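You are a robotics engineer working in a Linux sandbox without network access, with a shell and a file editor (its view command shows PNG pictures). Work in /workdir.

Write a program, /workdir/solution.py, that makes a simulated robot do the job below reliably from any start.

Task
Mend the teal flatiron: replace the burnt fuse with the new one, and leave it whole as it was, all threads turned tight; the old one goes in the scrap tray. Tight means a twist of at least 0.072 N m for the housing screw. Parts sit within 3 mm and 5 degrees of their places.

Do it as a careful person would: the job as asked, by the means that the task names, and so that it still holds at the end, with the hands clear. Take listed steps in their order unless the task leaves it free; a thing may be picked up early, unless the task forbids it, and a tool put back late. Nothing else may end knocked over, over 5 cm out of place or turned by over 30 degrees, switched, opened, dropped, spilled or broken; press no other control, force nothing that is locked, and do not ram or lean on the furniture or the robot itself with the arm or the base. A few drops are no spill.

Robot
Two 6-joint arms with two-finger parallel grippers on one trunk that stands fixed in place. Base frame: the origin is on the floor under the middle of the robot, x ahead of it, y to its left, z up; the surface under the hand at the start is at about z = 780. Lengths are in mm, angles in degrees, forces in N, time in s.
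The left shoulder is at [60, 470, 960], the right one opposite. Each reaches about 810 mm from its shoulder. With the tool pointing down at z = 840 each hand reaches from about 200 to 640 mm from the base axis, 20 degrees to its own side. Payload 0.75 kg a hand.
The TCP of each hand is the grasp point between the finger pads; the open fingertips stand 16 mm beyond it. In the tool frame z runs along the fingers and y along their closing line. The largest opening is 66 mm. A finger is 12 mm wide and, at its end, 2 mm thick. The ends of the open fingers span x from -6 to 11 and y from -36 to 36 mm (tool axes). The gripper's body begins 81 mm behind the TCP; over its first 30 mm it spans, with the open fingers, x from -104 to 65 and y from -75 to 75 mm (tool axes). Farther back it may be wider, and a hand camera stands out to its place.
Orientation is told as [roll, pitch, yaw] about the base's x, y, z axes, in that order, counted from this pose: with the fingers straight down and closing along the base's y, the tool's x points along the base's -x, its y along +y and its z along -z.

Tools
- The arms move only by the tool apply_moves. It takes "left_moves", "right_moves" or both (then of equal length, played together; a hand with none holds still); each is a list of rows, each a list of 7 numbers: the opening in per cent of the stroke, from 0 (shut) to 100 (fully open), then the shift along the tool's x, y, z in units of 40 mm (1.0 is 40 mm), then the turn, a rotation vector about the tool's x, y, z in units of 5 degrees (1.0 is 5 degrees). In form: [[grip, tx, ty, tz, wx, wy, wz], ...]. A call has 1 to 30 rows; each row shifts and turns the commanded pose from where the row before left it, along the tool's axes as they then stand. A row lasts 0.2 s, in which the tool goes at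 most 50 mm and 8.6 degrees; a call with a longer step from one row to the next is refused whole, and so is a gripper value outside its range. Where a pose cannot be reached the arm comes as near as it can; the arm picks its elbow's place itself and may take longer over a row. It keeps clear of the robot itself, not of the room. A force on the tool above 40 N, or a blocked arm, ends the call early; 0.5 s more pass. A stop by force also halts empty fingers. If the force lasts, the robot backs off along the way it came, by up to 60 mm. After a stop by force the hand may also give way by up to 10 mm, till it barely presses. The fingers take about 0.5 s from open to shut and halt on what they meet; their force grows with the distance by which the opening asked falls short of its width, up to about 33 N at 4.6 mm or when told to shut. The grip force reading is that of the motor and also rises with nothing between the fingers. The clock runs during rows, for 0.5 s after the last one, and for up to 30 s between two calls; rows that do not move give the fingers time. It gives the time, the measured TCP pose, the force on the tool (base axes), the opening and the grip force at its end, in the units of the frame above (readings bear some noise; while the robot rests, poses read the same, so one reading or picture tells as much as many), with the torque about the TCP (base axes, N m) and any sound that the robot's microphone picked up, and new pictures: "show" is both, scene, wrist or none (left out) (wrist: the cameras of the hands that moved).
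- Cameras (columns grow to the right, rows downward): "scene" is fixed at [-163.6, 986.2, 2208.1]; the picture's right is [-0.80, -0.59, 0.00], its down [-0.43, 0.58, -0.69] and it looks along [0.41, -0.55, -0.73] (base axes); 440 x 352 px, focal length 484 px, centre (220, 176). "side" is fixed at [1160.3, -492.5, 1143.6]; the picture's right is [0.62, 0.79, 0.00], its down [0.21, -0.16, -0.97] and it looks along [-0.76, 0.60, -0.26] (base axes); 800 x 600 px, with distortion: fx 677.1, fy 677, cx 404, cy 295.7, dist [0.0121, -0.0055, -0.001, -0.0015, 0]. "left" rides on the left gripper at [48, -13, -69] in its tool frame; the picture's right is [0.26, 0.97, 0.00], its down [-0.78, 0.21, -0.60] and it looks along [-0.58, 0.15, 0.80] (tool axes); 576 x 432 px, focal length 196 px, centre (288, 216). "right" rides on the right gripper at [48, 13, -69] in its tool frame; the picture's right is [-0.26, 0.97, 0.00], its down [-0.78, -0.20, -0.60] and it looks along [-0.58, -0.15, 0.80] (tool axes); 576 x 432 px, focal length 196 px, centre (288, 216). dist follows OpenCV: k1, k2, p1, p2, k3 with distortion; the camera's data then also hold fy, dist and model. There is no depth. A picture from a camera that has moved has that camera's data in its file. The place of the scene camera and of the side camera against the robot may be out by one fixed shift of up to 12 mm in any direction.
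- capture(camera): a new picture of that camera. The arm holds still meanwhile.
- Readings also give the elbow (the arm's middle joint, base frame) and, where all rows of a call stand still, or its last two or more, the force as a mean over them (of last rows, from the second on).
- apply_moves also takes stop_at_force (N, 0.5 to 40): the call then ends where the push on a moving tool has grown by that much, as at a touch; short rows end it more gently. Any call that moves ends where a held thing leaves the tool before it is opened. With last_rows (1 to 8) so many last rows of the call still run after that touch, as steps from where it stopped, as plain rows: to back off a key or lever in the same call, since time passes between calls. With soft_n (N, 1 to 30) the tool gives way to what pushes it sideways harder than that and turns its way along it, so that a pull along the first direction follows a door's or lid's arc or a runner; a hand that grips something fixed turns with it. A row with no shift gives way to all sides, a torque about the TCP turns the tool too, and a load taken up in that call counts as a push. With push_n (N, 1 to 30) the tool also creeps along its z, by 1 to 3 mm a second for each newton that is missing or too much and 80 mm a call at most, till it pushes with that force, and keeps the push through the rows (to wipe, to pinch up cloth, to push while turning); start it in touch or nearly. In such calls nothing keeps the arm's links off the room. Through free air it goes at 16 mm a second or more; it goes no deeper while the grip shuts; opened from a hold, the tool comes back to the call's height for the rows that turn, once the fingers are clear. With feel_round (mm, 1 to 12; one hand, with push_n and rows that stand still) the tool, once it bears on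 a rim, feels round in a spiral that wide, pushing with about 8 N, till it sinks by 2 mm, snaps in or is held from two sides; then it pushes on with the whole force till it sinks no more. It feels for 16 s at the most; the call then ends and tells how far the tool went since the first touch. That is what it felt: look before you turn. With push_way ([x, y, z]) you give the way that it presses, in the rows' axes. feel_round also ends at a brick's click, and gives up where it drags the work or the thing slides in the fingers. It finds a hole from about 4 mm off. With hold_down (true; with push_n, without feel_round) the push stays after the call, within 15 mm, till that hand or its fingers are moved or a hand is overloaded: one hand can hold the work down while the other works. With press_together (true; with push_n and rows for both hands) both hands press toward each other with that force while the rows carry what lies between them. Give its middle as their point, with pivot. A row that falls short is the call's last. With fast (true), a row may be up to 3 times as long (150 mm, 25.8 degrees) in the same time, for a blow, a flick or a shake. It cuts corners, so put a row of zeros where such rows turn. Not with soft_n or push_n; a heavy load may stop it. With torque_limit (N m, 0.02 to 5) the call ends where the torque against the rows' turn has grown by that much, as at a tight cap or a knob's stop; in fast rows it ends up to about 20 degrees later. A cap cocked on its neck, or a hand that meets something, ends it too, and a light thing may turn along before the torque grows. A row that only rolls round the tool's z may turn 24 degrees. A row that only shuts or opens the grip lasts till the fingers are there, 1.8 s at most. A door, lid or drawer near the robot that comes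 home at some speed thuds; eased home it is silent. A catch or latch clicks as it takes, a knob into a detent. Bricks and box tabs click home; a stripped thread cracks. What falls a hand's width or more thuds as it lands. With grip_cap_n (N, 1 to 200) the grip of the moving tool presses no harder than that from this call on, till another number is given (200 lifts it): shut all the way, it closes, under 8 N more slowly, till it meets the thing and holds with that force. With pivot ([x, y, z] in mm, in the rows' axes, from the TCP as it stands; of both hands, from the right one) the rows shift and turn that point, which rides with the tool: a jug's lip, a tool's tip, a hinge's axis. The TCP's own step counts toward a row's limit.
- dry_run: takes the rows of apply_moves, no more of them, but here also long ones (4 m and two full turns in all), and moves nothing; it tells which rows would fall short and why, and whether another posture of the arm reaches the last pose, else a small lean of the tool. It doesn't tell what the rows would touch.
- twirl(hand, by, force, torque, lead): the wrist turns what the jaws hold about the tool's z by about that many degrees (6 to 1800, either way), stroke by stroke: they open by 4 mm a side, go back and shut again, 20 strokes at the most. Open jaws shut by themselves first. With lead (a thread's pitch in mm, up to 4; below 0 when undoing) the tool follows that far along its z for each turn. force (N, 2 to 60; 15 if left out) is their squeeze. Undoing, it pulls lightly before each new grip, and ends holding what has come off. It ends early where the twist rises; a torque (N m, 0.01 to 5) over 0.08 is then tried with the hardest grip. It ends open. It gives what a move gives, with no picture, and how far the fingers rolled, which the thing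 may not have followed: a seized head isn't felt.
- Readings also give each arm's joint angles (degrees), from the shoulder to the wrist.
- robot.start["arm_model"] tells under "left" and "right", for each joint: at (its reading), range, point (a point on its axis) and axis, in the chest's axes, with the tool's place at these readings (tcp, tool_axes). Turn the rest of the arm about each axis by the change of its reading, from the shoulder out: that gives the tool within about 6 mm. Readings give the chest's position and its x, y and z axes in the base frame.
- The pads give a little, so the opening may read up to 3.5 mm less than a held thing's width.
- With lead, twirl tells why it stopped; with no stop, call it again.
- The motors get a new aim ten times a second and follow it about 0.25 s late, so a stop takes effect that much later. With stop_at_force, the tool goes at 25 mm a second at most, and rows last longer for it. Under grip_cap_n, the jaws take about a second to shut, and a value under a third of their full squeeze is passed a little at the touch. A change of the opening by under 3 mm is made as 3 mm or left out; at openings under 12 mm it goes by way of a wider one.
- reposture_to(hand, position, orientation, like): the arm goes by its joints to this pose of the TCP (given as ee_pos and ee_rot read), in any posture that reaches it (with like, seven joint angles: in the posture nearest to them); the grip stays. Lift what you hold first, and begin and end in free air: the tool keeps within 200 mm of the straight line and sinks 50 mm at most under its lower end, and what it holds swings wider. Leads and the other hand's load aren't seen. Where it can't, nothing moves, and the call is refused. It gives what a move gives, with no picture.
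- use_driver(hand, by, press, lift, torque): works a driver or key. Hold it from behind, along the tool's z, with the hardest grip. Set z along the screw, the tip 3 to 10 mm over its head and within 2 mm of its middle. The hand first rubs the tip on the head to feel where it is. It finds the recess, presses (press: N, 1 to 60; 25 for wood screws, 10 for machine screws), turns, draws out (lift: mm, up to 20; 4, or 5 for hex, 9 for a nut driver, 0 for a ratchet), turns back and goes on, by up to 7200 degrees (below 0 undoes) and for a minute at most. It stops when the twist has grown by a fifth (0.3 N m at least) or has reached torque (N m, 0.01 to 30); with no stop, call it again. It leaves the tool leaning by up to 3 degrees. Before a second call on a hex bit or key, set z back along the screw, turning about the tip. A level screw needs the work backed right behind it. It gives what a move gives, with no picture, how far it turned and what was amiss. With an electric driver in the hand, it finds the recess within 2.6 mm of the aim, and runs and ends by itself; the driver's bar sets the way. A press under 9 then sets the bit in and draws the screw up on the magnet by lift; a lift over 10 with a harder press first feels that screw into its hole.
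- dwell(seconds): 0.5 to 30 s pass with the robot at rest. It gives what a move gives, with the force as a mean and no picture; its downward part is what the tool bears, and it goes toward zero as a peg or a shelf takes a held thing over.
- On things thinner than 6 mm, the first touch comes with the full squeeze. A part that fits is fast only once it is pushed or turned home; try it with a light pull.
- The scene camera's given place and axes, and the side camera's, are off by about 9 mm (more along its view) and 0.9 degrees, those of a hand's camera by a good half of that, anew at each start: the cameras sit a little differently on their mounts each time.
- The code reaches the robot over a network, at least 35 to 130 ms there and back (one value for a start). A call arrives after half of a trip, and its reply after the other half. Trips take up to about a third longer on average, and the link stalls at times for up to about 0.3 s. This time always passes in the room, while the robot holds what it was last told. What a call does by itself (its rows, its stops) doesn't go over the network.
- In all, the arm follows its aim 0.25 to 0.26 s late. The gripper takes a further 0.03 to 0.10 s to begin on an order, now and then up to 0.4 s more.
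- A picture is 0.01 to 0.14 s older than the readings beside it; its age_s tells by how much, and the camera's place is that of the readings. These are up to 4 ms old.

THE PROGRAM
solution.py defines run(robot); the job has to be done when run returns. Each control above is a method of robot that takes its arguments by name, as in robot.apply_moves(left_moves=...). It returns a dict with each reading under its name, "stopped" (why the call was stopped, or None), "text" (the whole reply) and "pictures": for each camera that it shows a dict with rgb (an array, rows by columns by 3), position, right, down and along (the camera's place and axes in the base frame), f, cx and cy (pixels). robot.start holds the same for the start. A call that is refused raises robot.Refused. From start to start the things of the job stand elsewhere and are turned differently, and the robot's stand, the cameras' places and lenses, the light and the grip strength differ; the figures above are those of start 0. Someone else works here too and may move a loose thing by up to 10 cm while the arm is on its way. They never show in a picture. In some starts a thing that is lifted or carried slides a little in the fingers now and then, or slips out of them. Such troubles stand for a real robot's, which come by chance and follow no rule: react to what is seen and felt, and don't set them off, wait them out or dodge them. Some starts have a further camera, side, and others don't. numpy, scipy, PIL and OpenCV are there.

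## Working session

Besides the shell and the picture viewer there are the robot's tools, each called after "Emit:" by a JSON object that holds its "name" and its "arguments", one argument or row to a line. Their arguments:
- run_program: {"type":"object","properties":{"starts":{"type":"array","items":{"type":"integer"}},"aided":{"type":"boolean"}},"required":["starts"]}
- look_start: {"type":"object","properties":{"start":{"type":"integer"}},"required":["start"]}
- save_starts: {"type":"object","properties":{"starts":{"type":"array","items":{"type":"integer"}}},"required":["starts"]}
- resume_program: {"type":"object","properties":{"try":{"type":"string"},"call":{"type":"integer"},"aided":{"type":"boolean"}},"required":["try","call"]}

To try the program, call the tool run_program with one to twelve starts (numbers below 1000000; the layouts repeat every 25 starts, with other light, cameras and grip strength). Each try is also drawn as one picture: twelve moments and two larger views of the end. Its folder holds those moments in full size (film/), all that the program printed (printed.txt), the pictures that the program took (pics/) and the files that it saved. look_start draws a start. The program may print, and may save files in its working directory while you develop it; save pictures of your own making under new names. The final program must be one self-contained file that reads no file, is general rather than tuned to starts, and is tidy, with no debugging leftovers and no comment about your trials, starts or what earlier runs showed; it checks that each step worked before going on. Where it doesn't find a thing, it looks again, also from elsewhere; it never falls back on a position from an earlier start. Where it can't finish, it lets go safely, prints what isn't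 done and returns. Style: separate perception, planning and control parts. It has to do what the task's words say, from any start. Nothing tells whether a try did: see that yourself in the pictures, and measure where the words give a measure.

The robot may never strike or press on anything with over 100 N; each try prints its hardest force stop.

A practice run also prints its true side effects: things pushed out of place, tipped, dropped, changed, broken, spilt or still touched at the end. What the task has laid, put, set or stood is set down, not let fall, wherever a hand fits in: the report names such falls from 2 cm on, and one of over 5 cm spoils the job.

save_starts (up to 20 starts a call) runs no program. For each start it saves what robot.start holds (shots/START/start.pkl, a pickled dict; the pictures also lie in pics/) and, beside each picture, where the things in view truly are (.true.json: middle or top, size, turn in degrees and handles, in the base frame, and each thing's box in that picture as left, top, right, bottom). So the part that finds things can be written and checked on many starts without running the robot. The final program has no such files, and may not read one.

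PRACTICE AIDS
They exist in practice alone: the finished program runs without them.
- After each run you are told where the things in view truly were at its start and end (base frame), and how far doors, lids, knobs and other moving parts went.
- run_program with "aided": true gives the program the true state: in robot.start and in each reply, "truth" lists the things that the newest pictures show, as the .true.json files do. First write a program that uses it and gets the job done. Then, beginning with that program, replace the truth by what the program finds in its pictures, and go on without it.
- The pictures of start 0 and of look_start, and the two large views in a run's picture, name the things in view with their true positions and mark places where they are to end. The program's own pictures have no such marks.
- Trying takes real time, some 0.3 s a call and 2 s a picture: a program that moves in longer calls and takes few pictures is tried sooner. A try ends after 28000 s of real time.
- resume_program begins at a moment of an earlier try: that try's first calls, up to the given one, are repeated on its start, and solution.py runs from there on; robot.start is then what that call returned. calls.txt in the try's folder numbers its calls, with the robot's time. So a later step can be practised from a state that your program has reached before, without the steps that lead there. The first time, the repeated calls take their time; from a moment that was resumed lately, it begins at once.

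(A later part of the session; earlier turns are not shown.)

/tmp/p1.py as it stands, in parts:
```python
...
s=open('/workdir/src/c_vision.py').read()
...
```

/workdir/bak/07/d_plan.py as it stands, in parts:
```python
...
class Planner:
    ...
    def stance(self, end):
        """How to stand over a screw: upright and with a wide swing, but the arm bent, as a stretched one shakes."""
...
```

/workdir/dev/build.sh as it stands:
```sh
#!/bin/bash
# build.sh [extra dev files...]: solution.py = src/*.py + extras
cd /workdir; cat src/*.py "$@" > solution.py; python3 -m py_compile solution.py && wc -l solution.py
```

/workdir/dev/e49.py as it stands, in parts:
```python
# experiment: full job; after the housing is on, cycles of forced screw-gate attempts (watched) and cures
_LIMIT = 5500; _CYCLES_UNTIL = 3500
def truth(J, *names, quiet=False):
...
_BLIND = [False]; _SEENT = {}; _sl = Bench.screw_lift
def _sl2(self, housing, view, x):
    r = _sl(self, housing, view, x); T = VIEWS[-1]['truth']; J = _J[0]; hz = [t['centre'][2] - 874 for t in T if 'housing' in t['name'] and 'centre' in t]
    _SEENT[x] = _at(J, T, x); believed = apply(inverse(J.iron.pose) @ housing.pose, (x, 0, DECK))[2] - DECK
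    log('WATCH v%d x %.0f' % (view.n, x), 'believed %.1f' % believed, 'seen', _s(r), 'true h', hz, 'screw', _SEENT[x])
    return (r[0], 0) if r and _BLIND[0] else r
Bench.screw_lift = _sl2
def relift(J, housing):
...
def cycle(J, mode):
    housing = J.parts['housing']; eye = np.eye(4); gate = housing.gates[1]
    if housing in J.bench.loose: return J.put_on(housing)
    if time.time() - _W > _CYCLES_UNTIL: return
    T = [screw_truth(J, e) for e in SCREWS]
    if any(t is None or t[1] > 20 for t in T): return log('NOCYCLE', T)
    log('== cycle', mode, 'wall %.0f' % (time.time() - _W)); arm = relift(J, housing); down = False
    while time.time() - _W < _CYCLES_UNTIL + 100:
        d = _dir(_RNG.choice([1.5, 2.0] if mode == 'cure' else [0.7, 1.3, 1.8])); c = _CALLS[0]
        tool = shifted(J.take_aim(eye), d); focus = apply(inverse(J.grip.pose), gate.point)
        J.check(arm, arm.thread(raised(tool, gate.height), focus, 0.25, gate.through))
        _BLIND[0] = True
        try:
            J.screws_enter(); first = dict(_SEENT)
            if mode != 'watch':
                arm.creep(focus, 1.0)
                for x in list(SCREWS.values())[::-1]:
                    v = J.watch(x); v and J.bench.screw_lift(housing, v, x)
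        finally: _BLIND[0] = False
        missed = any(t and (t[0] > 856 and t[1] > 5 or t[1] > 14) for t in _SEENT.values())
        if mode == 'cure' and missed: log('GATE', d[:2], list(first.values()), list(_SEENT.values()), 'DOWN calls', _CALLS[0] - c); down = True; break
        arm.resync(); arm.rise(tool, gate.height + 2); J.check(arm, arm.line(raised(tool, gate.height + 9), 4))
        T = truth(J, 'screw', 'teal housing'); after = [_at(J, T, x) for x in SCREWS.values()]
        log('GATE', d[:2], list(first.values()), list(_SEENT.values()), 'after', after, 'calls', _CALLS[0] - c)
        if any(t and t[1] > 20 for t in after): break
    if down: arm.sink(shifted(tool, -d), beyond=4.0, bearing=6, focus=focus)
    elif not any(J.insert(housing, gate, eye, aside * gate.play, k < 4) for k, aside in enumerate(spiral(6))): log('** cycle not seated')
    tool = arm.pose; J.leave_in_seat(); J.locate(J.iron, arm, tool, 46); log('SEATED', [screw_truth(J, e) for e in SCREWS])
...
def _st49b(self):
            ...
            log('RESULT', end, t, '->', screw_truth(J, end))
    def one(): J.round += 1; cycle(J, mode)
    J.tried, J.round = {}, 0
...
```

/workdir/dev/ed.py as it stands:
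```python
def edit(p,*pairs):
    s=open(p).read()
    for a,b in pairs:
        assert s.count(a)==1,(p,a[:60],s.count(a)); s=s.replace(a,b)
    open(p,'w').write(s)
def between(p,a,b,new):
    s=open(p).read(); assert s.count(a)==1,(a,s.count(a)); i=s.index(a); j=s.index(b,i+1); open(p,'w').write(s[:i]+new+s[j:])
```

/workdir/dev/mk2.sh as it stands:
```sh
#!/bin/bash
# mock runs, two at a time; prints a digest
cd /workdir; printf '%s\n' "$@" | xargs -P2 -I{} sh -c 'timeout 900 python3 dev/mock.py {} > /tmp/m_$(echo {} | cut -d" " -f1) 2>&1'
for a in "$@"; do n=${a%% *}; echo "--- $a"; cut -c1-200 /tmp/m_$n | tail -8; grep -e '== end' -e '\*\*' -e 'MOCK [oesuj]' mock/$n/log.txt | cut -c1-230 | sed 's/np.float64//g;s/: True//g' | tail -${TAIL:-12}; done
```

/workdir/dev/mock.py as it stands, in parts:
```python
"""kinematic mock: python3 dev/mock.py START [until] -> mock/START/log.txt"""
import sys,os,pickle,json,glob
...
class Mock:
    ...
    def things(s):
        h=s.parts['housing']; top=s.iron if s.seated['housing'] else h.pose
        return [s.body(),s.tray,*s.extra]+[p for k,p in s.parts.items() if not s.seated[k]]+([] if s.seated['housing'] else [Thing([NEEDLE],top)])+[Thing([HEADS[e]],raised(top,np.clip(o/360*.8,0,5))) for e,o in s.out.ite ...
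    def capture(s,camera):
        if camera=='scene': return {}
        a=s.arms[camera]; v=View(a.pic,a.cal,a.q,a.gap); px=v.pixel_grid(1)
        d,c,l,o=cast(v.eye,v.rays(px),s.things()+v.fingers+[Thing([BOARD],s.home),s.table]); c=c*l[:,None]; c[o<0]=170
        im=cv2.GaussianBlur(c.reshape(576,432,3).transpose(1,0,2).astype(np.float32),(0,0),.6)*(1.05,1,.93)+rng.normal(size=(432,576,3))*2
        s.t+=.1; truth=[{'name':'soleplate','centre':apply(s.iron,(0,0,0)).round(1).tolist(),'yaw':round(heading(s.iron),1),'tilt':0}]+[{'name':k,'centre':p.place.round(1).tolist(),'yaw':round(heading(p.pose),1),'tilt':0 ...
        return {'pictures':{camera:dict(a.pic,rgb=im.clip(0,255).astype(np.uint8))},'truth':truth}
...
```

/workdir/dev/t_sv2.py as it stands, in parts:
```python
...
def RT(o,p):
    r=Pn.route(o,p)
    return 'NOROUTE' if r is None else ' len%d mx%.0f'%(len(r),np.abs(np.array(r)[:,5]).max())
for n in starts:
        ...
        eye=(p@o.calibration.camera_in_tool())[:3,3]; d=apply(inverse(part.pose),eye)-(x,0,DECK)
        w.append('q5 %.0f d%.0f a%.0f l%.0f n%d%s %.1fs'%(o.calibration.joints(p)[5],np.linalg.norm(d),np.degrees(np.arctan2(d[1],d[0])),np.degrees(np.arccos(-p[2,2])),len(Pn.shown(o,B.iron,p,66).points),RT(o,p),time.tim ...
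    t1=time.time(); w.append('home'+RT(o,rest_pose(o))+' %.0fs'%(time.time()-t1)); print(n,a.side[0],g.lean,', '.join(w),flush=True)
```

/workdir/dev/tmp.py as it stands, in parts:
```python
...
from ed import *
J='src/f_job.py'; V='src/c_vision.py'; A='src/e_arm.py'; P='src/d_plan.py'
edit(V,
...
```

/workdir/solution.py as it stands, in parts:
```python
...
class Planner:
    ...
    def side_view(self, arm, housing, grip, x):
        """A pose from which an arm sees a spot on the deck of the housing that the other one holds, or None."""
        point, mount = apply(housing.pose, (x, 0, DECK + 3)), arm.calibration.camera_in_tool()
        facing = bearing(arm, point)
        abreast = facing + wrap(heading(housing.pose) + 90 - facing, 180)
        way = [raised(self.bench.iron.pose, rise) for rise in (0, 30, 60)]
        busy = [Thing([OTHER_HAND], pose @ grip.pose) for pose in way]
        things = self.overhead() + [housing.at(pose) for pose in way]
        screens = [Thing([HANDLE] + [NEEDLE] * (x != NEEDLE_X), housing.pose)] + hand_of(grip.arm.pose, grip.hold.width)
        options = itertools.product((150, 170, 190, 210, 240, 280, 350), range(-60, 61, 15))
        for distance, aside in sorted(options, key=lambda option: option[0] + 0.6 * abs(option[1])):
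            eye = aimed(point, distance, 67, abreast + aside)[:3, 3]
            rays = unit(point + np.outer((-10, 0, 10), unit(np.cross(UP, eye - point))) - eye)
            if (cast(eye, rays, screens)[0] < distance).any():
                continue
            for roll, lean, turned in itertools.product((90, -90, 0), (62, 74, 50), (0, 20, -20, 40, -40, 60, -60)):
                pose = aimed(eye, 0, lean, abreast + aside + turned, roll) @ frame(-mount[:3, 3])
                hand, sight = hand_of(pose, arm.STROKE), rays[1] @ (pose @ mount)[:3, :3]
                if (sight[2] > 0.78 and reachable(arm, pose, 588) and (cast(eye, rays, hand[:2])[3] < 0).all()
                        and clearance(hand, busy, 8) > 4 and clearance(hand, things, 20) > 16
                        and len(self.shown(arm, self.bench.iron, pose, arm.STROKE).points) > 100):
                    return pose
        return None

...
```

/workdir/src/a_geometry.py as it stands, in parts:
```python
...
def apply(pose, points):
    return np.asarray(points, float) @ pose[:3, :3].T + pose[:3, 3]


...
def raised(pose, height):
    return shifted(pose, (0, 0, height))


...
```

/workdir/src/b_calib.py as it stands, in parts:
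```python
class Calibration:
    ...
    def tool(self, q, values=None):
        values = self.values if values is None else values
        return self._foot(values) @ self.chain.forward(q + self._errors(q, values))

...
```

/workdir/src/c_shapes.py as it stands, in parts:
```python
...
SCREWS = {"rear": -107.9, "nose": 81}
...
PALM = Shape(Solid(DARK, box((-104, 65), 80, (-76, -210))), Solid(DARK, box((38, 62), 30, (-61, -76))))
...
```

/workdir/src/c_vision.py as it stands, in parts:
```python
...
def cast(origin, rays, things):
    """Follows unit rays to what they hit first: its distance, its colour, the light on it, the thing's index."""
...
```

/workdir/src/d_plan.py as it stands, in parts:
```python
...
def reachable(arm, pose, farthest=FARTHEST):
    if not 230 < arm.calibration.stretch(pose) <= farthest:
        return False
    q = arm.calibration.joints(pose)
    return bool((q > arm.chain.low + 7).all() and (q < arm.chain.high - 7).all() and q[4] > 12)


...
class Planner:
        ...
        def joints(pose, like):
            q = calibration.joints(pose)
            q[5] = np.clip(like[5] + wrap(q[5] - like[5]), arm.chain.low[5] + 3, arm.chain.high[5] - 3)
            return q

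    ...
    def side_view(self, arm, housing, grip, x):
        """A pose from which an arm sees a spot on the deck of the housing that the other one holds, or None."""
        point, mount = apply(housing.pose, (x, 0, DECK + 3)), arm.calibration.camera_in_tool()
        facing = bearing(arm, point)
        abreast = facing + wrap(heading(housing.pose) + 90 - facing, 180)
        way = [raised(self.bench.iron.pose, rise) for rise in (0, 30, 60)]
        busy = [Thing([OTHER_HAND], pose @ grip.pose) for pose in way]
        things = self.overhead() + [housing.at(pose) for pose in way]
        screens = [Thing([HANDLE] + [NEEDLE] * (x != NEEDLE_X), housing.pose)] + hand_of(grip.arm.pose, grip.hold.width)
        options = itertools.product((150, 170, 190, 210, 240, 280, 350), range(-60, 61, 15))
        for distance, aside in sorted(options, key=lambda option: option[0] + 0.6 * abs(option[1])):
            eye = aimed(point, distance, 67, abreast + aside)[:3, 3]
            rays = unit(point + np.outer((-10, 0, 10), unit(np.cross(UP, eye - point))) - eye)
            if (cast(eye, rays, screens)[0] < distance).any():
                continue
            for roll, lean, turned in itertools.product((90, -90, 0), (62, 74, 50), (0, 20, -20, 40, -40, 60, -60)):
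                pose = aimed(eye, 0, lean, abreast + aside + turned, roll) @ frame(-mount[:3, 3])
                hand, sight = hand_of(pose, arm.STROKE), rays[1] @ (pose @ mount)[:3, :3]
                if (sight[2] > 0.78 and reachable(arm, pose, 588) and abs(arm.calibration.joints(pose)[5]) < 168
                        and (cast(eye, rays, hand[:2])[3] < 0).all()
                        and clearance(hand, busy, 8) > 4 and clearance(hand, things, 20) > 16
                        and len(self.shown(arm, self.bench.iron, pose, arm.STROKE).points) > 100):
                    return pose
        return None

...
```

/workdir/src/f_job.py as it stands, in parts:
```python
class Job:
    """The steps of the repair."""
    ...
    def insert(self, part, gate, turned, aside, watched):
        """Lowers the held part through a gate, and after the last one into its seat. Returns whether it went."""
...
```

```bash
cd /workdir && python3 - <<'E'
import sys; sys.path.insert(0,'dev')
from ed import *
edit('src/d_plan.py',("""                if (sight[2] > 0.78 and reachable(arm, pose, 588) and abs(arm.calibration.joints(pose)[5]) < 168
                        and (cast(eye, rays, hand[:2])[3] < 0).all()
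""","""                if (sight[2] > 0.78 and reachable(arm, pose, 588) and (cast(eye, rays, hand[:2])[3] < 0).all()
"""))
edit('dev/t_sv2.py',("' len%d mx%.0f'%(len(r),np.abs(np.array(r)[:,5]).max())","' q4min%.0f step%.0f q3mx%.0f zmin%.0f'%(np.array(r)[:,4].min(),np.abs(np.diff(r,axis=0)).max(),np.abs(np.array(r)[:,3]).max(),min(apply(o.calibration.tool(q),PALM.corners)[:,2].min() for q in r)-792)"),("'q5 %.0f d%.0f a%.0f l%.0f n%d%s %.1fs'%(o.calibration.joints(p)[5],","'%.0s d%.0f a%.0f l%.0f n%d%s %.0fs'%(0,"))
E
(python3 dev/t_sv2.py 0 1 2 3 8 > /tmp/a & python3 dev/t_sv2.py 10 12 17 22 23 > /tmp/b; wait); cat /tmp/a /tmp/b | sed 's/ l62//g;s/ n[0-9]*//g;s/ a90//g;s/min//g;s/ 0s//g'
```

```text
0 l 20  d191 q469 step8 q3mx68 z93 5s,  d151 q456 step3 q3mx87 z52,  d191 q456 step3 q3mx87 z52 1s,  d151 q455 step3 q3mx87 z50, home q455 step6 q3mx87 z50 1s
1 l 20  d211 q472 step11 q3mx68 z101 6s,  d151 q458 step3 q3mx87 z52,  d191 q458 step3 q3mx87 z52 1s,  d151 q458 step3 q3mx87 z50, home q458 step6 q3mx87 z50 1s
1 r 0  d151 q462 step5 q3mx77 z76 5s,  d191 q462 step3 q3mx77 z66 1s,  d151 q445 step3 q3mx105 z51 1s,  d191 q445 step4 q3mx105 z51 1s, home q475 step8 q3mx66 z64 1s
2 l 14  d191 q475 step10 q3mx69 z92 22s,  d151 q463 step3 q3mx80 z52,  d171 q463 step3 q3mx80 z52,  d151 q463 step3 q3mx80 z50, home q463 step5 q3mx80 z50 2s
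2 r 0  d151 q467 step6 q3mx73 z76 6s,  d191 q467 step3 q3mx73 z67 1s,  d151 a75 q441 step5 q3mx128 z51 3s,  d191 q441 step5 q3mx128 z51 4s, home q480 step8 q3mx68 z65 1s
3 l 8  d211 l74 q478 step8 q3mx77 z92 5s,  d151 q458 step3 q3mx82 z52,  d191 a105 q454 step3 q3mx81 z52 1s,  d151 q454 step3 q3mx81 z50, home q458 step5 q3mx81 z50 1s
8 l 8  d241 q435 step9 q3mx68 z112 6s,  d151 q435 step7 q3mx77 z50 3s,  d241 a105 l74 q457 step3 q3mx85 z52 1s,  d151 q457 step3 q3mx85 z50, home q457 step5 q3mx77 z50 1s
10 l 0  d191 q478 step8 q3mx70 z92 22s,  d151 q464 step3 q3mx77 z52,  d171 q464 step3 q3mx77 z52 1s,  d151 q464 step3 q3mx77 z50, home q464 step5 q3mx77 z50 2s
10 r 8  d151 a60 q440 step5 q3mx126 z75,  d171 a105 q440 step9 q3mx126 z59 3s,  d151 q450 step4 q3mx104 z52 1s,  d171 a105 q450 step5 q3mx104 z52 2s, home q493 step8 q3mx73 z57 2s
12 l 0  d211 l50 q465 step8 q3mx49 z113 6s,  d151 q465 step7 q3mx74 z52 3s,  d191 a105 l74 q465 step3 q3mx83 z52 1s,  d151 q465 step3 q3mx83 z50, home q465 step5 q3mx74 z50 2s
17 l 0  d241 a105 l74 q463 step9 q3mx84 z104 6s,  d151 q460 step3 q3mx84 z52 1s,  d191 a105 l74 q460 step3 q3mx87 z52 1s,  d151 q460 step3 q3mx87 z50, home q460 step6 q3mx76 z50 2s
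22 l 0  d241 a105 q439 step9 q3mx69 z112 6s,  d151 q439 step7 q3mx72 z50 3s,  d281 a105 q443 step7 q3mx72 z29 1s,  d151 q443 step7 q3mx72 z48 5s, home q460 step6 q3mx72 z50 2s
23 l 0  d191 q483 step6 q3mx67 z93 30s,  d151 q467 step3 q3mx74 z52,  d191 l74 q464 step3 q3mx84 z52,  d151 q464 step3 q3mx84 z50, home q466 step5 q3mx74 z50 1s
```

```bash
cd /workdir && python3 - <<'E'
import sys; sys.path.insert(0,'dev')
from ed import *
edit('dev/mock.py',("raised(top,np.clip(o/360*.8,0,5)))","raised(top,max(np.clip(o/360*.8,0,5)-np.linalg.norm(top[:3,3]-s.iron[:3,3]),0)))"),
("        if camera=='scene': return {}\n","        if camera=='scene': return {'truth':[{'name':'screw','centre':apply(s.iron,(x,0,63)).tolist(),'tilt':0} for x in SCREWS.values()]}\n"))
E
sed 's/_CYCLES_UNTIL = 3500/_CYCLES_UNTIL = 290/; s/^    def one(): J.round += 1; cycle(J, mode)/    def one():\n        global _CYCLES_UNTIL\n        J.round += 1; _CYCLES_UNTIL = (time.time() - _W + 1) * (J.round == 1) - 90 * 0; cycle(J, mode)/; s/_CYCLES_UNTIL + 100/_CYCLES_UNTIL + 15/' dev/e49.py > /tmp/e49m.py
cat >> /tmp/e49m.py <<'E'
_ss = Job.sight_screw; _K = [0]
def _ss2(self, stance):
    r = _ss(self, stance)
    if self.round >= 6 and self.out[stance.end] > 6 and _K[0] < 1 + (stance.end == 'rear'): _K[0] += 1; return np.array([3.0, -5.0, 0])
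    return r
Job.sight_screw = _ss2
E
time EXTRA=/tmp/e49m.py bash dev/mk2.sh 177 197; for n in 177 197; do grep -e WATCH -e GATE -e knob -e '<screws_enter' -e '== c' -e CURE -e glide -e cradle -e SEATED mock/$n/log.txt | cut -c1-150 | tail -22; done
```

```text
--- 177
1920.9 1198 == end wall 440
1920.9 1198 MOCK end {'heel rest', 'housing', 'tank', 'skirt', 'burnt fuse': False, 'new fuse', 'needle'} {'rear': (-13.0), 'nose': (-12.964909228333063)} needle True old fus
--- 197
1033.2  503    MOCK overlap hand 3.0 load -11.2 at [504.8 161.5 876. ]
2682.2 1491 == end wall 532
2682.2 1491 MOCK end {'heel rest', 'housing', 'tank', 'skirt', 'burnt fuse': False, 'new fuse', 'needle'} {'rear': (-12.96247307459609), 'nose': (-12.944437180397903)} needle
1146.4  713 SEATED [(855, 0), (855, 0)]
1146.4  717 == cycle deep wall 287
1200.2  753  WATCH v96 x -108 believed 8.1 seen [7.99,-0.10] true h [6.399999999999977] screw None
1208.5  757  WATCH v97 x 81 believed 6.3 seen [6.20,-0.10] true h [6.399999999999977] screw None
1213.6  763  WATCH v98 x 81 believed 5.6 seen [5.55,-0.10] true h [5.7999999999999545] screw None
1222.9  767  WATCH v99 x -108 believed 7.6 seen [7.56,0.20] true h [5.7999999999999545] screw None
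1232.0  777  WATCH v100 x -108 believed 5.5 seen [5.52,0.80] true h [3.2999999999999545] screw None
1232.0  777 <screws_enter True (cpu 32.3)
1248.7  788 WATCH v101 x 81 believed 1.0 seen [0.55,-1.30] true h [1.6000000000000227] screw None
1258.0  792 WATCH v102 x -108 believed 4.2 seen [3.94,1.10] true h [1.6000000000000227] screw None
1264.1  799 GATE [-0.7  1.7] [None, None] [None, None] after [(855, 0), (855, 0)] calls 62
1275.2  812   WATCH v104 x -108 believed 8.4 seen [8.23,0.20] true h [6.100000000000023] screw None
1283.5  816   WATCH v105 x 81 believed 5.6 seen [5.57,-0.10] true h [6.100000000000023] screw None
1302.8  830   WATCH v106 x -108 believed 5.7 seen [5.60,1.10] true h [2.7999999999999545] screw None
1302.8  830  <screws_enter True (cpu 7.8)
1329.5  847 SEATED [(855, 0), (855, 0)]
1345.7  869   <cradle [341.8  57.7 868.3] y-74.7 t22.1 
1365.8  887   <glide [340.6  59.8 865.9] e[ 0.1 -0.1  0.   0.4 -0.1  0. ] F[-0.7 -0.9  1.9] tz 0.000 gap 7.5 
1372.8  894  CURE nose leaning [ 3. -5.] tilt (855, 0) -> (855, 0)
1597.5 1007   <cradle [ 336.6 -144.6  867.4] y105.3 t16.0 
1618.6 1026   <glide [ 335.4 -142.5  866.7] e[ 0.1 -0.1  0.4  0.3 -0.1 -0.1] F[-0.8  0.2 -0.3] tz 0.000 gap 0.0 
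1625.6 1033  CURE rear leaning [ 3. -5.] tilt (855, 0) -> (855, 0)
1586.2  905 WATCH v114 x -108 believed 3.5 seen [2.44,-1.30] true h [3.6000000000000227] screw None
1591.3  911 GATE [ 0.4 -2. ] [None, None] [None, None] after [(855, 0), (855, 0)] calls 48
1602.4  924   WATCH v116 x -108 believed 6.6 seen [5.53,0.20] true h [6.7000000000000455] screw None
1614.7  928   WATCH v117 x 81 believed 7.7 seen [7.83,1.40] true h [6.7000000000000455] screw None
1614.7  928  <screws_enter False (cpu 5.0)
1644.7  950   WATCH v119 x -108 believed 6.3 seen [5.43,0.20] true h [6.5] screw None
1657.0  954   WATCH v120 x 81 believed 7.6 seen [7.70,1.40] true h [6.5] screw None
1657.0  954  <screws_enter False (cpu 18.9)
1684.0  973   WATCH v122 x -108 believed 6.3 seen [5.40,0.20] true h [6.600000000000023] screw None
1696.3  977   WATCH v123 x 81 believed 7.6 seen [7.30,1.10] true h [6.600000000000023] screw None
1703.4  985   WATCH v124 x 81 believed 5.5 seen [5.38,1.40] true h [4.2999999999999545] screw None
1703.4  985  <screws_enter False (cpu 21.4)
1732.4 1006   WATCH v126 x -108 believed 6.4 seen [5.31,0.50] true h [6.7000000000000455] screw None
1744.7 1010   WATCH v127 x 81 believed 7.9 seen [7.85,1.40] true h [6.7000000000000455] screw None
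1744.7 1010  <screws_enter False (cpu 18.6)
1784.9 1043 SEATED [(855, 0), (855, 0)]
1796.9 1064   <cradle [515.  265.8 870.6] y-83.3 t22.0 
1817.4 1082   <glide [514.3 267.3 868.4] e[ 0.6 -0.7  0.2  0.1  0.5 -0. ] F[-0.1 -0.3 -0.2] tz 0.000 gap 7.5 
1824.8 1089  CURE nose leaning [ 3. -5.] tilt (855, 0) -> (855, 0)
2055.9 1203   <cradle [498.9  63.  869.9] y-14.8 t44.0 
2078.8 1223   <glide [497.7  64.9 866.3] e[ 0.1 -0.2  0.9  0.3 -0.2  0. ] F[ 0.7 -0.9  1.6] tz 0.000 gap 0.0 
2086.6 1230  CURE rear leaning [ 3. -5.] tilt (855, 0) -> (855, 0)
real	8m53.316s
user	13m43.788s
sys	1m34.084s
```

```bash
cd /workdir && python3 - <<'E'
import sys; sys.path.insert(0,'dev')
from ed import *
edit('dev/e49.py',("    return (r[0], 0) if r and _BLIND[0] else r\n","""    t = _SEENT[x]; entered = r and t and t[1] < 6 and t[0] - 850 - max(r[0], 5) < 1.4
    return (r[0], 0) if r and (_BLIND[0] or entered) else r
"""))
E
mkdir -p bak/09 && cp src/*.py bak/09/ && bash dev/build.sh dev/trace.py dev/e49.py
```

```text
2679 solution.py
```

Emit:
{"name": "run_program", "arguments": {
  "starts": [175,176,177,178,180,183,185,187,191,192,197,198],
  "aided": true
}}

```text
start 175: the program ran to its end; ended at 2390 s after 1381 calls; force stops 0; side effects: none; picture: runs/063_start175/film.png
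truly, at the start (base frame, mm): black skirt middle [455.0, 33.0, 818.0], turned 90.0 degrees; teal housing middle [454.0, 32.0, 874.0], turned 90.0 degrees; new fuse middle [529.0, -142.0, 800.0], turned 84.0 degrees; housing screw middle [455.0, 114.0, 850.0], turned 90.0 degrees; red steam needle middle [455.0, 87.0, 841.0], turned 90.0 degrees; white heel rest middle [455.0, -84.0, 856.0], turned 90.0 degrees; scrap top [515.0, -290.0, 797.0], turned -90.0 degrees; cross screwdriver middle [400.0, -250.0, 808.0], turned -90.0 degrees; grey soleplate middle [455.0, 18.0, 822.0], turned 90.0 degrees; scrap tray middle [515.0, -290.0, 804.0], turned -90.0 degrees; iron job board middle [515.0, 20.0, 791.0], turned -90.0 degrees
truly, at the end (base frame, mm): black skirt middle [453.0, 34.0, 818.0], turned 91.0 degrees; teal housing middle [452.0, 32.0, 874.0], turned 91.0 degrees; new fuse middle [455.0, -38.0, 812.0], turned 91.0 degrees; housing screw middle [465.0, 96.0, 857.0], turned -94.0 degrees; red steam needle middle [452.0, 87.0, 843.0], turned 106.0 degrees; white heel rest middle [621.0, -306.0, 837.0], turned 0.0 degrees; burnt fuse middle [514.0, -289.0, 804.0], turned 90.0 degrees; scrap top [516.0, -290.0, 797.0], turned -90.0 degrees; cross screwdriver middle [400.0, -250.0, 808.0], turned -90.0 degrees; scrap tray middle [516.0, -290.0, 804.0], turned -90.0 degrees
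truly, parts that move: steel terminal screw turns from 0 (shut) to 1080 (open) degrees: -0 at the start, -0 to -0 on the way, -0 at the end; brass terminal screw turns from 0 (shut) to 1080 (open) degrees: 360 at the start, 360 to 360 on the way, 360 at the end; bit case lid turns from 0 (shut) to 165 (open) degrees: -0 at the start, -0 to -0 on the way, -0 at the end; skirt's neutral contact slides from 0 (shut) to 2 (open) mm: -0 at the start, -0 to -0 on the way, -0 at the end; large fibre router front antenna turns from 4 (shut) to 95 (open) degrees: 4.4 at the start, 4.4 to 4.4 on the way, 4.4 at the end
Stopped: the fingers do not get the nose screw
Not done: turn the nose screw tight; turn the rear screw tight; push the needle home; put the heel rest on

start 176: the program ran to its end; ended at 2918 s after 1730 calls; force stops 0; side effects: none; picture: runs/063_start176/film.png
truly, at the start (base frame, mm): black skirt middle [405.0, -17.0, 818.0], turned 90.0 degrees; teal housing middle [404.0, -18.0, 874.0], turned 90.0 degrees; new fuse middle [512.0, -81.0, 800.0], turned 144.0 degrees; housing screw middle [405.0, 64.0, 850.0], turned 90.0 degrees; red steam needle middle [405.0, 37.0, 841.0], turned 90.0 degrees; white heel rest middle [404.0, -134.0, 856.0], turned 90.0 degrees; scrap top [465.0, -340.0, 797.0], turned -90.0 degrees; grey soleplate middle [405.0, -32.0, 822.0], turned 90.0 degrees; iron job board middle [465.0, -30.0, 791.0], turned -90.0 degrees; cross screwdriver middle [350.0, -300.0, 808.0], turned -90.0 degrees; scrap tray middle [465.0, -340.0, 804.0], turned -90.0 degrees
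truly, at the end (base frame, mm): black skirt middle [408.0, -16.0, 818.0], turned 90.0 degrees; teal housing middle [408.0, -18.0, 874.0], turned 90.0 degrees; new fuse middle [408.0, -88.0, 812.0], turned 91.0 degrees; housing screw middle [407.0, 64.0, 850.0], turned 130.0 degrees; red steam needle middle [407.0, 37.0, 841.0], turned 103.0 degrees; white heel rest middle [408.0, -133.0, 856.0], turned 90.0 degrees; burnt fuse middle [465.0, -340.0, 804.0], turned 90.0 degrees; scrap top [466.0, -340.0, 797.0], turned -90.0 degrees; cross screwdriver middle [351.0, -300.0, 808.0], turned -90.0 degrees; scrap tray middle [466.0, -340.0, 804.0], turned -90.0 degrees; plastic cup middle [630.0, 570.0, 830.0], turned -90.0 degrees
truly, parts that move: steel terminal screw turns from 0 (shut) to 1080 (open) degrees: -0 at the start, -0 to -0 on the way, -0 at the end; bit case lid turns from 0 (shut) to 165 (open) degrees: -0 at the start, -0 to -0 on the way, -0 at the end; skirt's neutral contact slides from 0 (shut) to 2 (open) mm: -0 at the start, -0 to -0 on the way, -0 at the end; brass terminal screw turns from 0 (shut) to 1080 (open) degrees: 360 at the start, 360 to 360 on the way, 360 at the end; large fibre router front antenna turns from 4 (shut) to 95 (open) degrees: 4.4 at the start, 4.4 to 4.4 on the way, 4.4 at the end; large fibre router power button slides from 0 (shut) to 2 (open) mm: -0 at the start, -0 to -0 on the way, -0 at the end

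start 177: the program ran to its end; ended at 2958 s after 1630 calls; force stops 0; side effects: none; picture: runs/063_start177/film.png
truly, at the start (base frame, mm): black skirt middle [355.0, -17.0, 818.0], turned 90.0 degrees; teal housing middle [354.0, -18.0, 874.0], turned 90.0 degrees; new fuse middle [453.0, -34.0, 800.0], turned 80.0 degrees; housing screw middle [355.0, 64.0, 850.0], turned 90.0 degrees; red steam needle middle [355.0, 37.0, 841.0], turned 90.0 degrees; white heel rest middle [355.0, -134.0, 856.0], turned 90.0 degrees; scrap top [379.0, -319.0, 797.0], turned 92.0 degrees; grey soleplate middle [355.0, -32.0, 822.0], turned 90.0 degrees; iron job board middle [415.0, -30.0, 791.0], turned -90.0 degrees; scrap tray middle [379.0, -319.0, 804.0], turned 92.0 degrees; cross screwdriver middle [300.0, -300.0, 808.0], turned -90.0 degrees; iron leaflet middle [695.0, 250.0, 913.0], turned -90.0 degrees
truly, at the end (base frame, mm): black skirt middle [357.0, -11.0, 818.0], turned 91.0 degrees; teal housing middle [357.0, -11.0, 874.0], turned 91.0 degrees; new fuse middle [358.0, -82.0, 812.0], turned 91.0 degrees; housing screw middle [356.0, 70.0, 850.0], turned -2.0 degrees; red steam needle middle [356.0, 43.0, 841.0], turned 95.0 degrees; white heel rest middle [358.0, -127.0, 856.0], turned 91.0 degrees; burnt fuse middle [379.0, -318.0, 804.0], turned 93.0 degrees; scrap top [380.0, -319.0, 797.0], turned 92.0 degrees; scrap tray middle [380.0, -319.0, 804.0], turned 92.0 degrees; cross screwdriver middle [301.0, -300.0, 808.0], turned -90.0 degrees; plastic cup middle [580.0, 570.0, 830.0], turned -90.0 degrees
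truly, parts that move: bit case lid turns from 0 (shut) to 165 (open) degrees: -0 at the start, -0 to -0 on the way, -0 at the end; large fibre router front antenna turns from 4 (shut) to 95 (open) degrees: 4.4 at the start, 4.4 to 4.4 on the way, 4.4 at the end

start 178: the program ran to its end; ended at 3074 s after 1604 calls; force stops 0; side effects: none; picture: runs/063_start178/film.png
truly, at the start (base frame, mm): black skirt middle [455.0, 84.0, 818.0], turned 90.0 degrees; teal housing middle [454.0, 83.0, 874.0], turned 90.0 degrees; new fuse middle [551.0, 77.0, 800.0], turned 99.0 degrees; housing screw middle [455.0, 164.0, 850.0], turned 90.0 degrees; red steam needle middle [455.0, 137.0, 841.0], turned 90.0 degrees; white heel rest middle [455.0, -34.0, 856.0], turned 90.0 degrees; scrap top [499.0, -190.0, 797.0], turned 82.0 degrees; grey soleplate middle [455.0, 69.0, 822.0], turned 90.0 degrees; cross screwdriver middle [400.0, -200.0, 808.0], turned -90.0 degrees; iron job board middle [515.0, 70.0, 791.0], turned -90.0 degrees; scrap tray middle [499.0, -190.0, 804.0], turned 82.0 degrees
truly, at the end (base frame, mm): black skirt middle [457.0, 86.0, 818.0], turned 89.0 degrees; teal housing middle [457.0, 84.0, 874.0], turned 89.0 degrees; new fuse middle [455.0, 14.0, 812.0], turned 89.0 degrees; red steam needle middle [457.0, 139.0, 841.0], turned 70.0 degrees; white heel rest middle [626.0, -199.0, 813.0], turned 81.0 degrees; burnt fuse middle [500.0, -189.0, 804.0], turned 82.0 degrees; scrap top [499.0, -190.0, 797.0], turned 82.0 degrees; cross screwdriver middle [400.0, -200.0, 808.0], turned -90.0 degrees
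truly, parts that move: steel terminal screw turns from 0 (shut) to 1080 (open) degrees: -0 at the start, -0 to -0 on the way, -0 at the end; brass terminal screw turns from 0 (shut) to 1080 (open) degrees: 360 at the start, 360 to 360 on the way, 360 at the end; bit case lid turns from 0 (shut) to 165 (open) degrees: -0 at the start, -0 to -0 on the way, -0 at the end; pliers handle turns from 0 (shut) to 32 (open) degrees: -0 at the start, -0 to -0 on the way, -0 at the end
Stopped: the heel rest is not where it had been
Not done: put the heel rest on

start 180: the program ran to its end; ended at 2282 s after 1245 calls; force stops 0; side effects: none; picture: runs/063_start180/film.png
truly, at the start (base frame, mm): black skirt middle [355.0, 133.0, 818.0], turned 90.0 degrees; teal housing middle [354.0, 132.0, 874.0], turned 90.0 degrees; new fuse middle [461.0, -13.0, 800.0], turned -53.0 degrees; housing screw middle [355.0, 214.0, 850.0], turned 90.0 degrees; red steam needle middle [355.0, 187.0, 841.0], turned 90.0 degrees; white heel rest middle [355.0, 16.0, 856.0], turned 90.0 degrees; scrap top [415.0, -190.0, 797.0], turned -90.0 degrees; cross screwdriver middle [300.0, -150.0, 808.0], turned -90.0 degrees; scrap tray middle [415.0, -190.0, 804.0], turned -90.0 degrees; grey soleplate middle [355.0, 118.0, 822.0], turned 90.0 degrees; iron job board middle [415.0, 120.0, 791.0], turned -90.0 degrees; iron leaflet middle [695.0, 400.0, 913.0], turned -90.0 degrees
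truly, at the end (base frame, mm): black skirt middle [357.0, 135.0, 818.0], turned 90.0 degrees; teal housing middle [357.0, 134.0, 874.0], turned 89.0 degrees; new fuse middle [356.0, 64.0, 812.0], turned -91.0 degrees; housing screw middle [357.0, 216.0, 850.0], turned -141.0 degrees; red steam needle middle [357.0, 189.0, 841.0], turned 72.0 degrees; white heel rest middle [355.0, 18.0, 856.0], turned 89.0 degrees; burnt fuse middle [414.0, -189.0, 804.0], turned 90.0 degrees; scrap top [415.0, -190.0, 797.0], turned -90.0 degrees; scrap tray middle [415.0, -190.0, 804.0], turned -90.0 degrees; plastic cup middle [580.0, 720.0, 830.0], turned -90.0 degrees; iron leaflet middle [695.0, 400.0, 913.0], turned -90.0 degrees
truly, parts that move: bit case lid turns from 0 (shut) to 165 (open) degrees: -0 at the start, -0 to -0 on the way, -0 at the end; steel terminal screw turns from 0 (shut) to 1080 (open) degrees: -0 at the start, -0 to -0 on the way, -0 at the end; large fibre router front antenna turns from 4 (shut) to 95 (open) degrees: 4.4 at the start, 4.4 to 4.4 on the way, 4.4 at the end

start 183: the program ran to its end; ended at 2135 s after 1191 calls; force stops 1, the hardest at 40 N; side effects: none; picture: runs/063_start183/film.png
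truly, at the start (base frame, mm): black skirt middle [505.0, 133.0, 818.0], turned 90.0 degrees; teal housing middle [504.0, 132.0, 874.0], turned 90.0 degrees; new fuse middle [417.0, 10.0, 799.0], turned -168.0 degrees; red steam needle middle [505.0, 187.0, 841.0], turned 90.0 degrees; white heel rest middle [505.0, 16.0, 856.0], turned 90.0 degrees; scrap top [553.0, -156.0, 797.0], turned -23.0 degrees; cross screwdriver middle [450.0, -150.0, 808.0], turned -90.0 degrees; scrap tray middle [553.0, -156.0, 804.0], turned -23.0 degrees; grey soleplate middle [505.0, 118.0, 822.0], turned 90.0 degrees; iron job board middle [565.0, 120.0, 791.0], turned -90.0 degrees
truly, at the end (base frame, mm): black skirt middle [505.0, 139.0, 818.0], turned 90.0 degrees; teal housing middle [504.0, 138.0, 874.0], turned 90.0 degrees; new fuse middle [417.0, 10.0, 799.0], turned -168.0 degrees; housing screw middle [499.0, 243.0, 857.0], turned -98.0 degrees; red steam needle middle [505.0, 193.0, 843.0], turned 101.0 degrees; white heel rest middle [663.0, -230.0, 837.0], turned 90.0 degrees; scrap top [553.0, -156.0, 797.0], turned -23.0 degrees
truly, parts that move: bit case lid turns from 0 (shut) to 165 (open) degrees: -0 at the start, -0 to -0 on the way, -0 at the end
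Stopped: the fingers do not get the nose screw
Not done: take the housing off; take the tank off; take the skirt off; put the burnt fuse in the scrap tray; fit the new fuse; put the skirt on; put the tank on; put the housing on; s; n; r; c; n; r; c; n; r; c; n; r; c; n; r; c; n; r; c; n; r; turn the nose screw tight; turn the rear screw tight; push the needle home; put the heel rest on

start 185: the program ran to its end; ended at 3729 s after 2183 calls; force stops 0; side effects: ti screw is still touched; picture: runs/063_start185/film.png
truly, at the start (base frame, mm): black skirt middle [355.0, 33.0, 818.0], turned 90.0 degrees; teal housing middle [354.0, 32.0, 874.0], turned 90.0 degrees; new fuse middle [460.0, -78.0, 800.0], turned 127.0 degrees; housing screw middle [355.0, 114.0, 850.0], turned 90.0 degrees; red steam needle middle [355.0, 87.0, 841.0], turned 90.0 degrees; white heel rest middle [355.0, -84.0, 856.0], turned 90.0 degrees; scrap top [425.0, -255.0, 797.0], turned -158.0 degrees; grey soleplate middle [355.0, 18.0, 822.0], turned 90.0 degrees; cross screwdriver middle [300.0, -250.0, 808.0], turned -90.0 degrees; iron job board middle [415.0, 20.0, 791.0], turned -90.0 degrees; scrap tray middle [425.0, -255.0, 804.0], turned -158.0 degrees; iron leaflet middle [695.0, 300.0, 913.0], turned -90.0 degrees
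truly, at the end (base frame, mm): black skirt middle [359.0, 33.0, 818.0], turned 89.0 degrees; teal housing middle [359.0, 32.0, 874.0], turned 89.0 degrees; housing screw middle [359.0, 114.0, 850.0], turned -45.0 degrees; red steam needle middle [359.0, 87.0, 843.0], turned 91.0 degrees; white heel rest middle [514.0, -128.0, 837.0], turned 90.0 degrees; burnt fuse middle [424.0, -254.0, 804.0], turned 22.0 degrees; scrap top [426.0, -255.0, 797.0], turned -159.0 degrees; grey soleplate middle [358.0, 18.0, 822.0], turned 89.0 degrees; iron job board middle [417.0, 19.0, 791.0], turned -90.0 degrees; cross screwdriver middle [300.0, -250.0, 808.0], turned -91.0 degrees; iron leaflet middle [695.0, 300.0, 913.0], turned -90.0 degrees; scrap tray middle [426.0, -255.0, 804.0], turned -159.0 degrees
truly, parts that move: bit case lid turns from 0 (shut) to 165 (open) degrees: -0 at the start, -0 to -0 on the way, -0 at the end; large fibre router front antenna turns from 4 (shut) to 95 (open) degrees: 4.4 at the start, 4.4 to 4.4 on the way, 4.4 at the end

start 187: the program ran to its end; ended at 3634 s after 2188 calls; force stops 0; side effects: ti screw is still touched; picture: runs/063_start187/film.png
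truly, at the start (base frame, mm): black skirt middle [405.0, 133.0, 818.0], turned 90.0 degrees; teal housing middle [404.0, 132.0, 874.0], turned 90.0 degrees; new fuse middle [311.0, 73.0, 799.0], turned 140.0 degrees; housing screw middle [405.0, 214.0, 850.0], turned 90.0 degrees; red steam needle middle [405.0, 187.0, 841.0], turned 90.0 degrees; white heel rest middle [405.0, 16.0, 856.0], turned 90.0 degrees; scrap top [465.0, -190.0, 797.0], turned -90.0 degrees; cross screwdriver middle [350.0, -150.0, 808.0], turned -90.0 degrees; grey soleplate middle [405.0, 118.0, 822.0], turned 90.0 degrees; iron job board middle [465.0, 120.0, 791.0], turned -90.0 degrees; scrap tray middle [465.0, -190.0, 804.0], turned -90.0 degrees
truly, at the end (base frame, mm): black skirt middle [410.0, 133.0, 818.0], turned 89.0 degrees; teal housing middle [410.0, 132.0, 874.0], turned 89.0 degrees; new fuse middle [409.0, 62.0, 812.0], turned 89.0 degrees; housing screw middle [411.0, 214.0, 850.0], turned 134.0 degrees; red steam needle middle [411.0, 187.0, 843.0], turned 63.0 degrees; white heel rest middle [572.0, -209.0, 837.0], turned -1.0 degrees; burnt fuse middle [464.0, -190.0, 804.0], turned -90.0 degrees; scrap top [466.0, -190.0, 797.0], turned -90.0 degrees; grey soleplate middle [409.0, 118.0, 822.0], turned 89.0 degrees; iron job board middle [468.0, 119.0, 791.0], turned -90.0 degrees; cross screwdriver middle [351.0, -150.0, 808.0], turned -91.0 degrees; iron leaflet middle [745.0, 400.0, 913.0], turned -90.0 degrees; scrap tray middle [466.0, -190.0, 804.0], turned -90.0 degrees
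truly, parts that move: steel terminal screw turns from 0 (shut) to 1080 (open) degrees: -0 at the start, -0 to -0 on the way, -0 at the end; skirt's neutral contact slides from 0 (shut) to 2 (open) mm: -0 at the start, -0 to -0 on the way, -0 at the end; large fibre router front antenna turns from 4 (shut) to 95 (open) degrees: 4.4 at the start, 4.4 to 4.4 on the way, 4.4 at the end; bit case lid turns from 0 (shut) to 165 (open) degrees: -0 at the start, -0 to -0 on the way, -0 at the end

start 191: the program ran to its end; ended at 3204 s after 1858 calls; force stops 0; side effects: none; picture: runs/063_start191/film.png
truly, at the start (base frame, mm): black skirt middle [405.0, 83.0, 818.0], turned 90.0 degrees; teal housing middle [404.0, 82.0, 874.0], turned 90.0 degrees; new fuse middle [455.0, -139.0, 800.0], turned 103.0 degrees; housing screw middle [405.0, 164.0, 850.0], turned 90.0 degrees; red steam needle middle [405.0, 137.0, 841.0], turned 90.0 degrees; white heel rest middle [405.0, -34.0, 856.0], turned 90.0 degrees; scrap top [465.0, -240.0, 797.0], turned -90.0 degrees; grey soleplate middle [405.0, 68.0, 822.0], turned 90.0 degrees; cross screwdriver middle [350.0, -200.0, 808.0], turned -90.0 degrees; iron job board middle [465.0, 70.0, 791.0], turned -90.0 degrees; scrap tray middle [465.0, -240.0, 804.0], turned -90.0 degrees
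truly, at the end (base frame, mm): black skirt middle [408.0, 87.0, 818.0], turned 90.0 degrees; teal housing middle [408.0, 86.0, 874.0], turned 90.0 degrees; new fuse middle [408.0, 16.0, 812.0], turned -90.0 degrees; housing screw middle [408.0, 168.0, 850.0], turned -53.0 degrees; red steam needle middle [408.0, 141.0, 841.0], turned -46.0 degrees; white heel rest middle [407.0, -30.0, 856.0], turned 90.0 degrees; burnt fuse middle [464.0, -239.0, 804.0], turned -91.0 degrees; scrap top [465.0, -240.0, 797.0], turned -90.0 degrees; scrap tray middle [465.0, -240.0, 804.0], turned -90.0 degrees; cross screwdriver middle [351.0, -200.0, 808.0], turned -91.0 degrees
truly, parts that move: bit case lid turns from 0 (shut) to 165 (open) degrees: -0 at the start, -0 to -0 on the way, -0 at the end; large fibre router front antenna turns from 4 (shut) to 95 (open) degrees: 4.4 at the start, 4.4 to 4.4 on the way, 4.4 at the end

start 192: the program ran to its end; ended at 3077 s after 1970 calls; force stops 0; side effects: none; picture: runs/063_start192/film.png
truly, at the start (base frame, mm): black skirt middle [455.0, 133.0, 818.0], turned 90.0 degrees; teal housing middle [454.0, 132.0, 874.0], turned 90.0 degrees; new fuse middle [441.0, -44.0, 799.0], turned -170.0 degrees; housing screw middle [455.0, 214.0, 850.0], turned 90.0 degrees; red steam needle middle [455.0, 187.0, 841.0], turned 90.0 degrees; white heel rest middle [455.0, 16.0, 856.0], turned 90.0 degrees; scrap top [538.0, -161.0, 798.0], turned -31.0 degrees; cross screwdriver middle [400.0, -150.0, 808.0], turned -90.0 degrees; grey soleplate middle [455.0, 118.0, 822.0], turned 90.0 degrees; scrap tray middle [538.0, -161.0, 805.0], turned -31.0 degrees; iron job board middle [515.0, 120.0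, 791.0], turned -90.0 degrees
truly, at the end (base frame, mm): black skirt middle [457.0, 136.0, 818.0], turned 90.0 degrees; teal housing middle [456.0, 134.0, 874.0], turned 90.0 degrees; new fuse middle [456.0, 64.0, 812.0], turned -90.0 degrees; housing screw middle [399.0, 229.0, 796.0], turned 37.0 degrees; red steam needle middle [457.0, 189.0, 843.0], turned 104.0 degrees; white heel rest middle [463.0, -217.0, 835.0], turned -119.0 degrees; burnt fuse middle [538.0, -161.0, 804.0], turned -61.0 degrees; scrap top [540.0, -161.0, 798.0], turned -31.0 degrees
truly, parts that move: large fibre router front antenna turns from 4 (shut) to 95 (open) degrees: 4.4 at the start, 4.4 to 4.4 on the way, 4.4 at the end; bit case lid turns from 0 (shut) to 165 (open) degrees: -0 at the start, -0 to -0 on the way, -0 at the end
Stopped: the fingers do not get the nose screw
Not done: turn the nose screw tight; turn the rear screw tight; push the needle home; put the heel rest on

start 197: the program ran to its end; ended at 3530 s after 1763 calls; force stops 0; side effects: none; picture: runs/063_start197/film.png
truly, at the start (base frame, mm): black skirt middle [505.0, 183.0, 818.0], turned 90.0 degrees; teal housing middle [504.0, 182.0, 874.0], turned 90.0 degrees; new fuse middle [413.0, 108.0, 799.0], turned -14.0 degrees; housing screw middle [505.0, 264.0, 850.0], turned 90.0 degrees; red steam needle middle [505.0, 237.0, 841.0], turned 90.0 degrees; white heel rest middle [505.0, 66.0, 856.0], turned 90.0 degrees; scrap top [565.0, -140.0, 797.0], turned -90.0 degrees; cross screwdriver middle [450.0, -100.0, 808.0], turned -90.0 degrees; grey soleplate middle [505.0, 168.0, 822.0], turned 90.0 degrees; scrap tray middle [565.0, -140.0, 804.0], turned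 -90.0 degrees; iron job board middle [565.0, 170.0, 791.0], turned -90.0 degrees
truly, at the end (base frame, mm): black skirt middle [507.0, 191.0, 818.0], turned 91.0 degrees; teal housing middle [507.0, 190.0, 874.0], turned 91.0 degrees; new fuse middle [508.0, 120.0, 812.0], turned -90.0 degrees; housing screw middle [508.0, 83.0, 850.0], turned -84.0 degrees; housing screw middle [505.0, 272.0, 850.0], turned -153.0 degrees; red steam needle middle [506.0, 245.0, 843.0], turned 86.0 degrees; white heel rest middle [654.0, 183.0, 837.0], turned 90.0 degrees; burnt fuse middle [568.0, -138.0, 804.0], turned 90.0 degrees; scrap top [568.0, -137.0, 797.0], turned -90.0 degrees; grey soleplate middle [507.0, 176.0, 822.0], turned 91.0 degrees; iron job board middle [566.0, 171.0, 791.0], turned -90.0 degrees; cross screwdriver middle [450.0, -99.0, 808.0], turned -91.0 degrees; scrap tray middle [568.0, -137.0, 804.0], turned -90.0 degrees; red steam seal middle [933.0, 12.0, 809.0], turned -90.0 degrees
truly, parts that move: bit case lid turns from 0 (shut) to 165 (open) degrees: -0 at the start, -0 to -0 on the way, -0 at the end; large fibre router front antenna turns from 4 (shut) to 95 (open) degrees: 4.4 at the start, 4.4 to 4.4 on the way, 4.4 at the end

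start 198: the program ran to its end; ended at 3604 s after 2151 calls; force stops 0; side effects: ti screw is still touched; picture: runs/063_start198/film.png
truly, at the start (base frame, mm): black skirt middle [355.0, 83.0, 818.0], turned 90.0 degrees; teal housing middle [354.0, 82.0, 874.0], turned 90.0 degrees; new fuse middle [455.0, -14.0, 800.0], turned 147.0 degrees; housing screw middle [355.0, 164.0, 850.0], turned 90.0 degrees; red steam needle middle [355.0, 137.0, 841.0], turned 90.0 degrees; white heel rest middle [355.0, -34.0, 856.0], turned 90.0 degrees; scrap top [431.0, -204.0, 798.0], turned 31.0 degrees; scrap tray middle [431.0, -204.0, 805.0], turned 31.0 degrees; grey soleplate middle [355.0, 68.0, 822.0], turned 90.0 degrees; cross screwdriver middle [300.0, -200.0, 808.0], turned -90.0 degrees; iron job board middle [415.0, 70.0, 791.0], turned -90.0 degrees; iron heel cover middle [792.0, -194.0, 813.0], turned -112.0 degrees; iron leaflet middle [695.0, 350.0, 913.0], turned -90.0 degrees
truly, at the end (base frame, mm): black skirt middle [357.0, 89.0, 818.0], turned 90.0 degrees; teal housing middle [357.0, 88.0, 874.0], turned 91.0 degrees; new fuse middle [358.0, 17.0, 812.0], turned 90.0 degrees; housing screw middle [357.0, -20.0, 850.0], turned -76.0 degrees; housing screw middle [357.0, 169.0, 850.0], turned 10.0 degrees; red steam needle middle [357.0, 142.0, 843.0], turned 85.0 degrees; white heel rest middle [373.0, -126.0, 836.0], turned 0.0 degrees; burnt fuse middle [431.0, -202.0, 804.0], turned 61.0 degrees; scrap top [431.0, -204.0, 798.0], turned 31.0 degrees; grey soleplate middle [357.0, 74.0, 822.0], turned 90.0 degrees; iron job board middle [416.0, 70.0, 791.0], turned -90.0 degrees; cross screwdriver middle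 [300.0, -199.0, 808.0], turned -91.0 degrees; scrap tray middle [431.0, -204.0, 805.0], turned 31.0 degrees; plastic cup middle [580.0, 670.0, 830.0], turned -90.0 degrees
truly, parts that move: bit case lid turns from 0 (shut) to 165 (open) degrees: -0 at the start, -0 to -0 on the way, -0 at the end; large fibre router front antenna turns from 4 (shut) to 95 (open) degrees: 4.4 at the start, 4.4 to 4.4 on the way, 4.4 at the end
```

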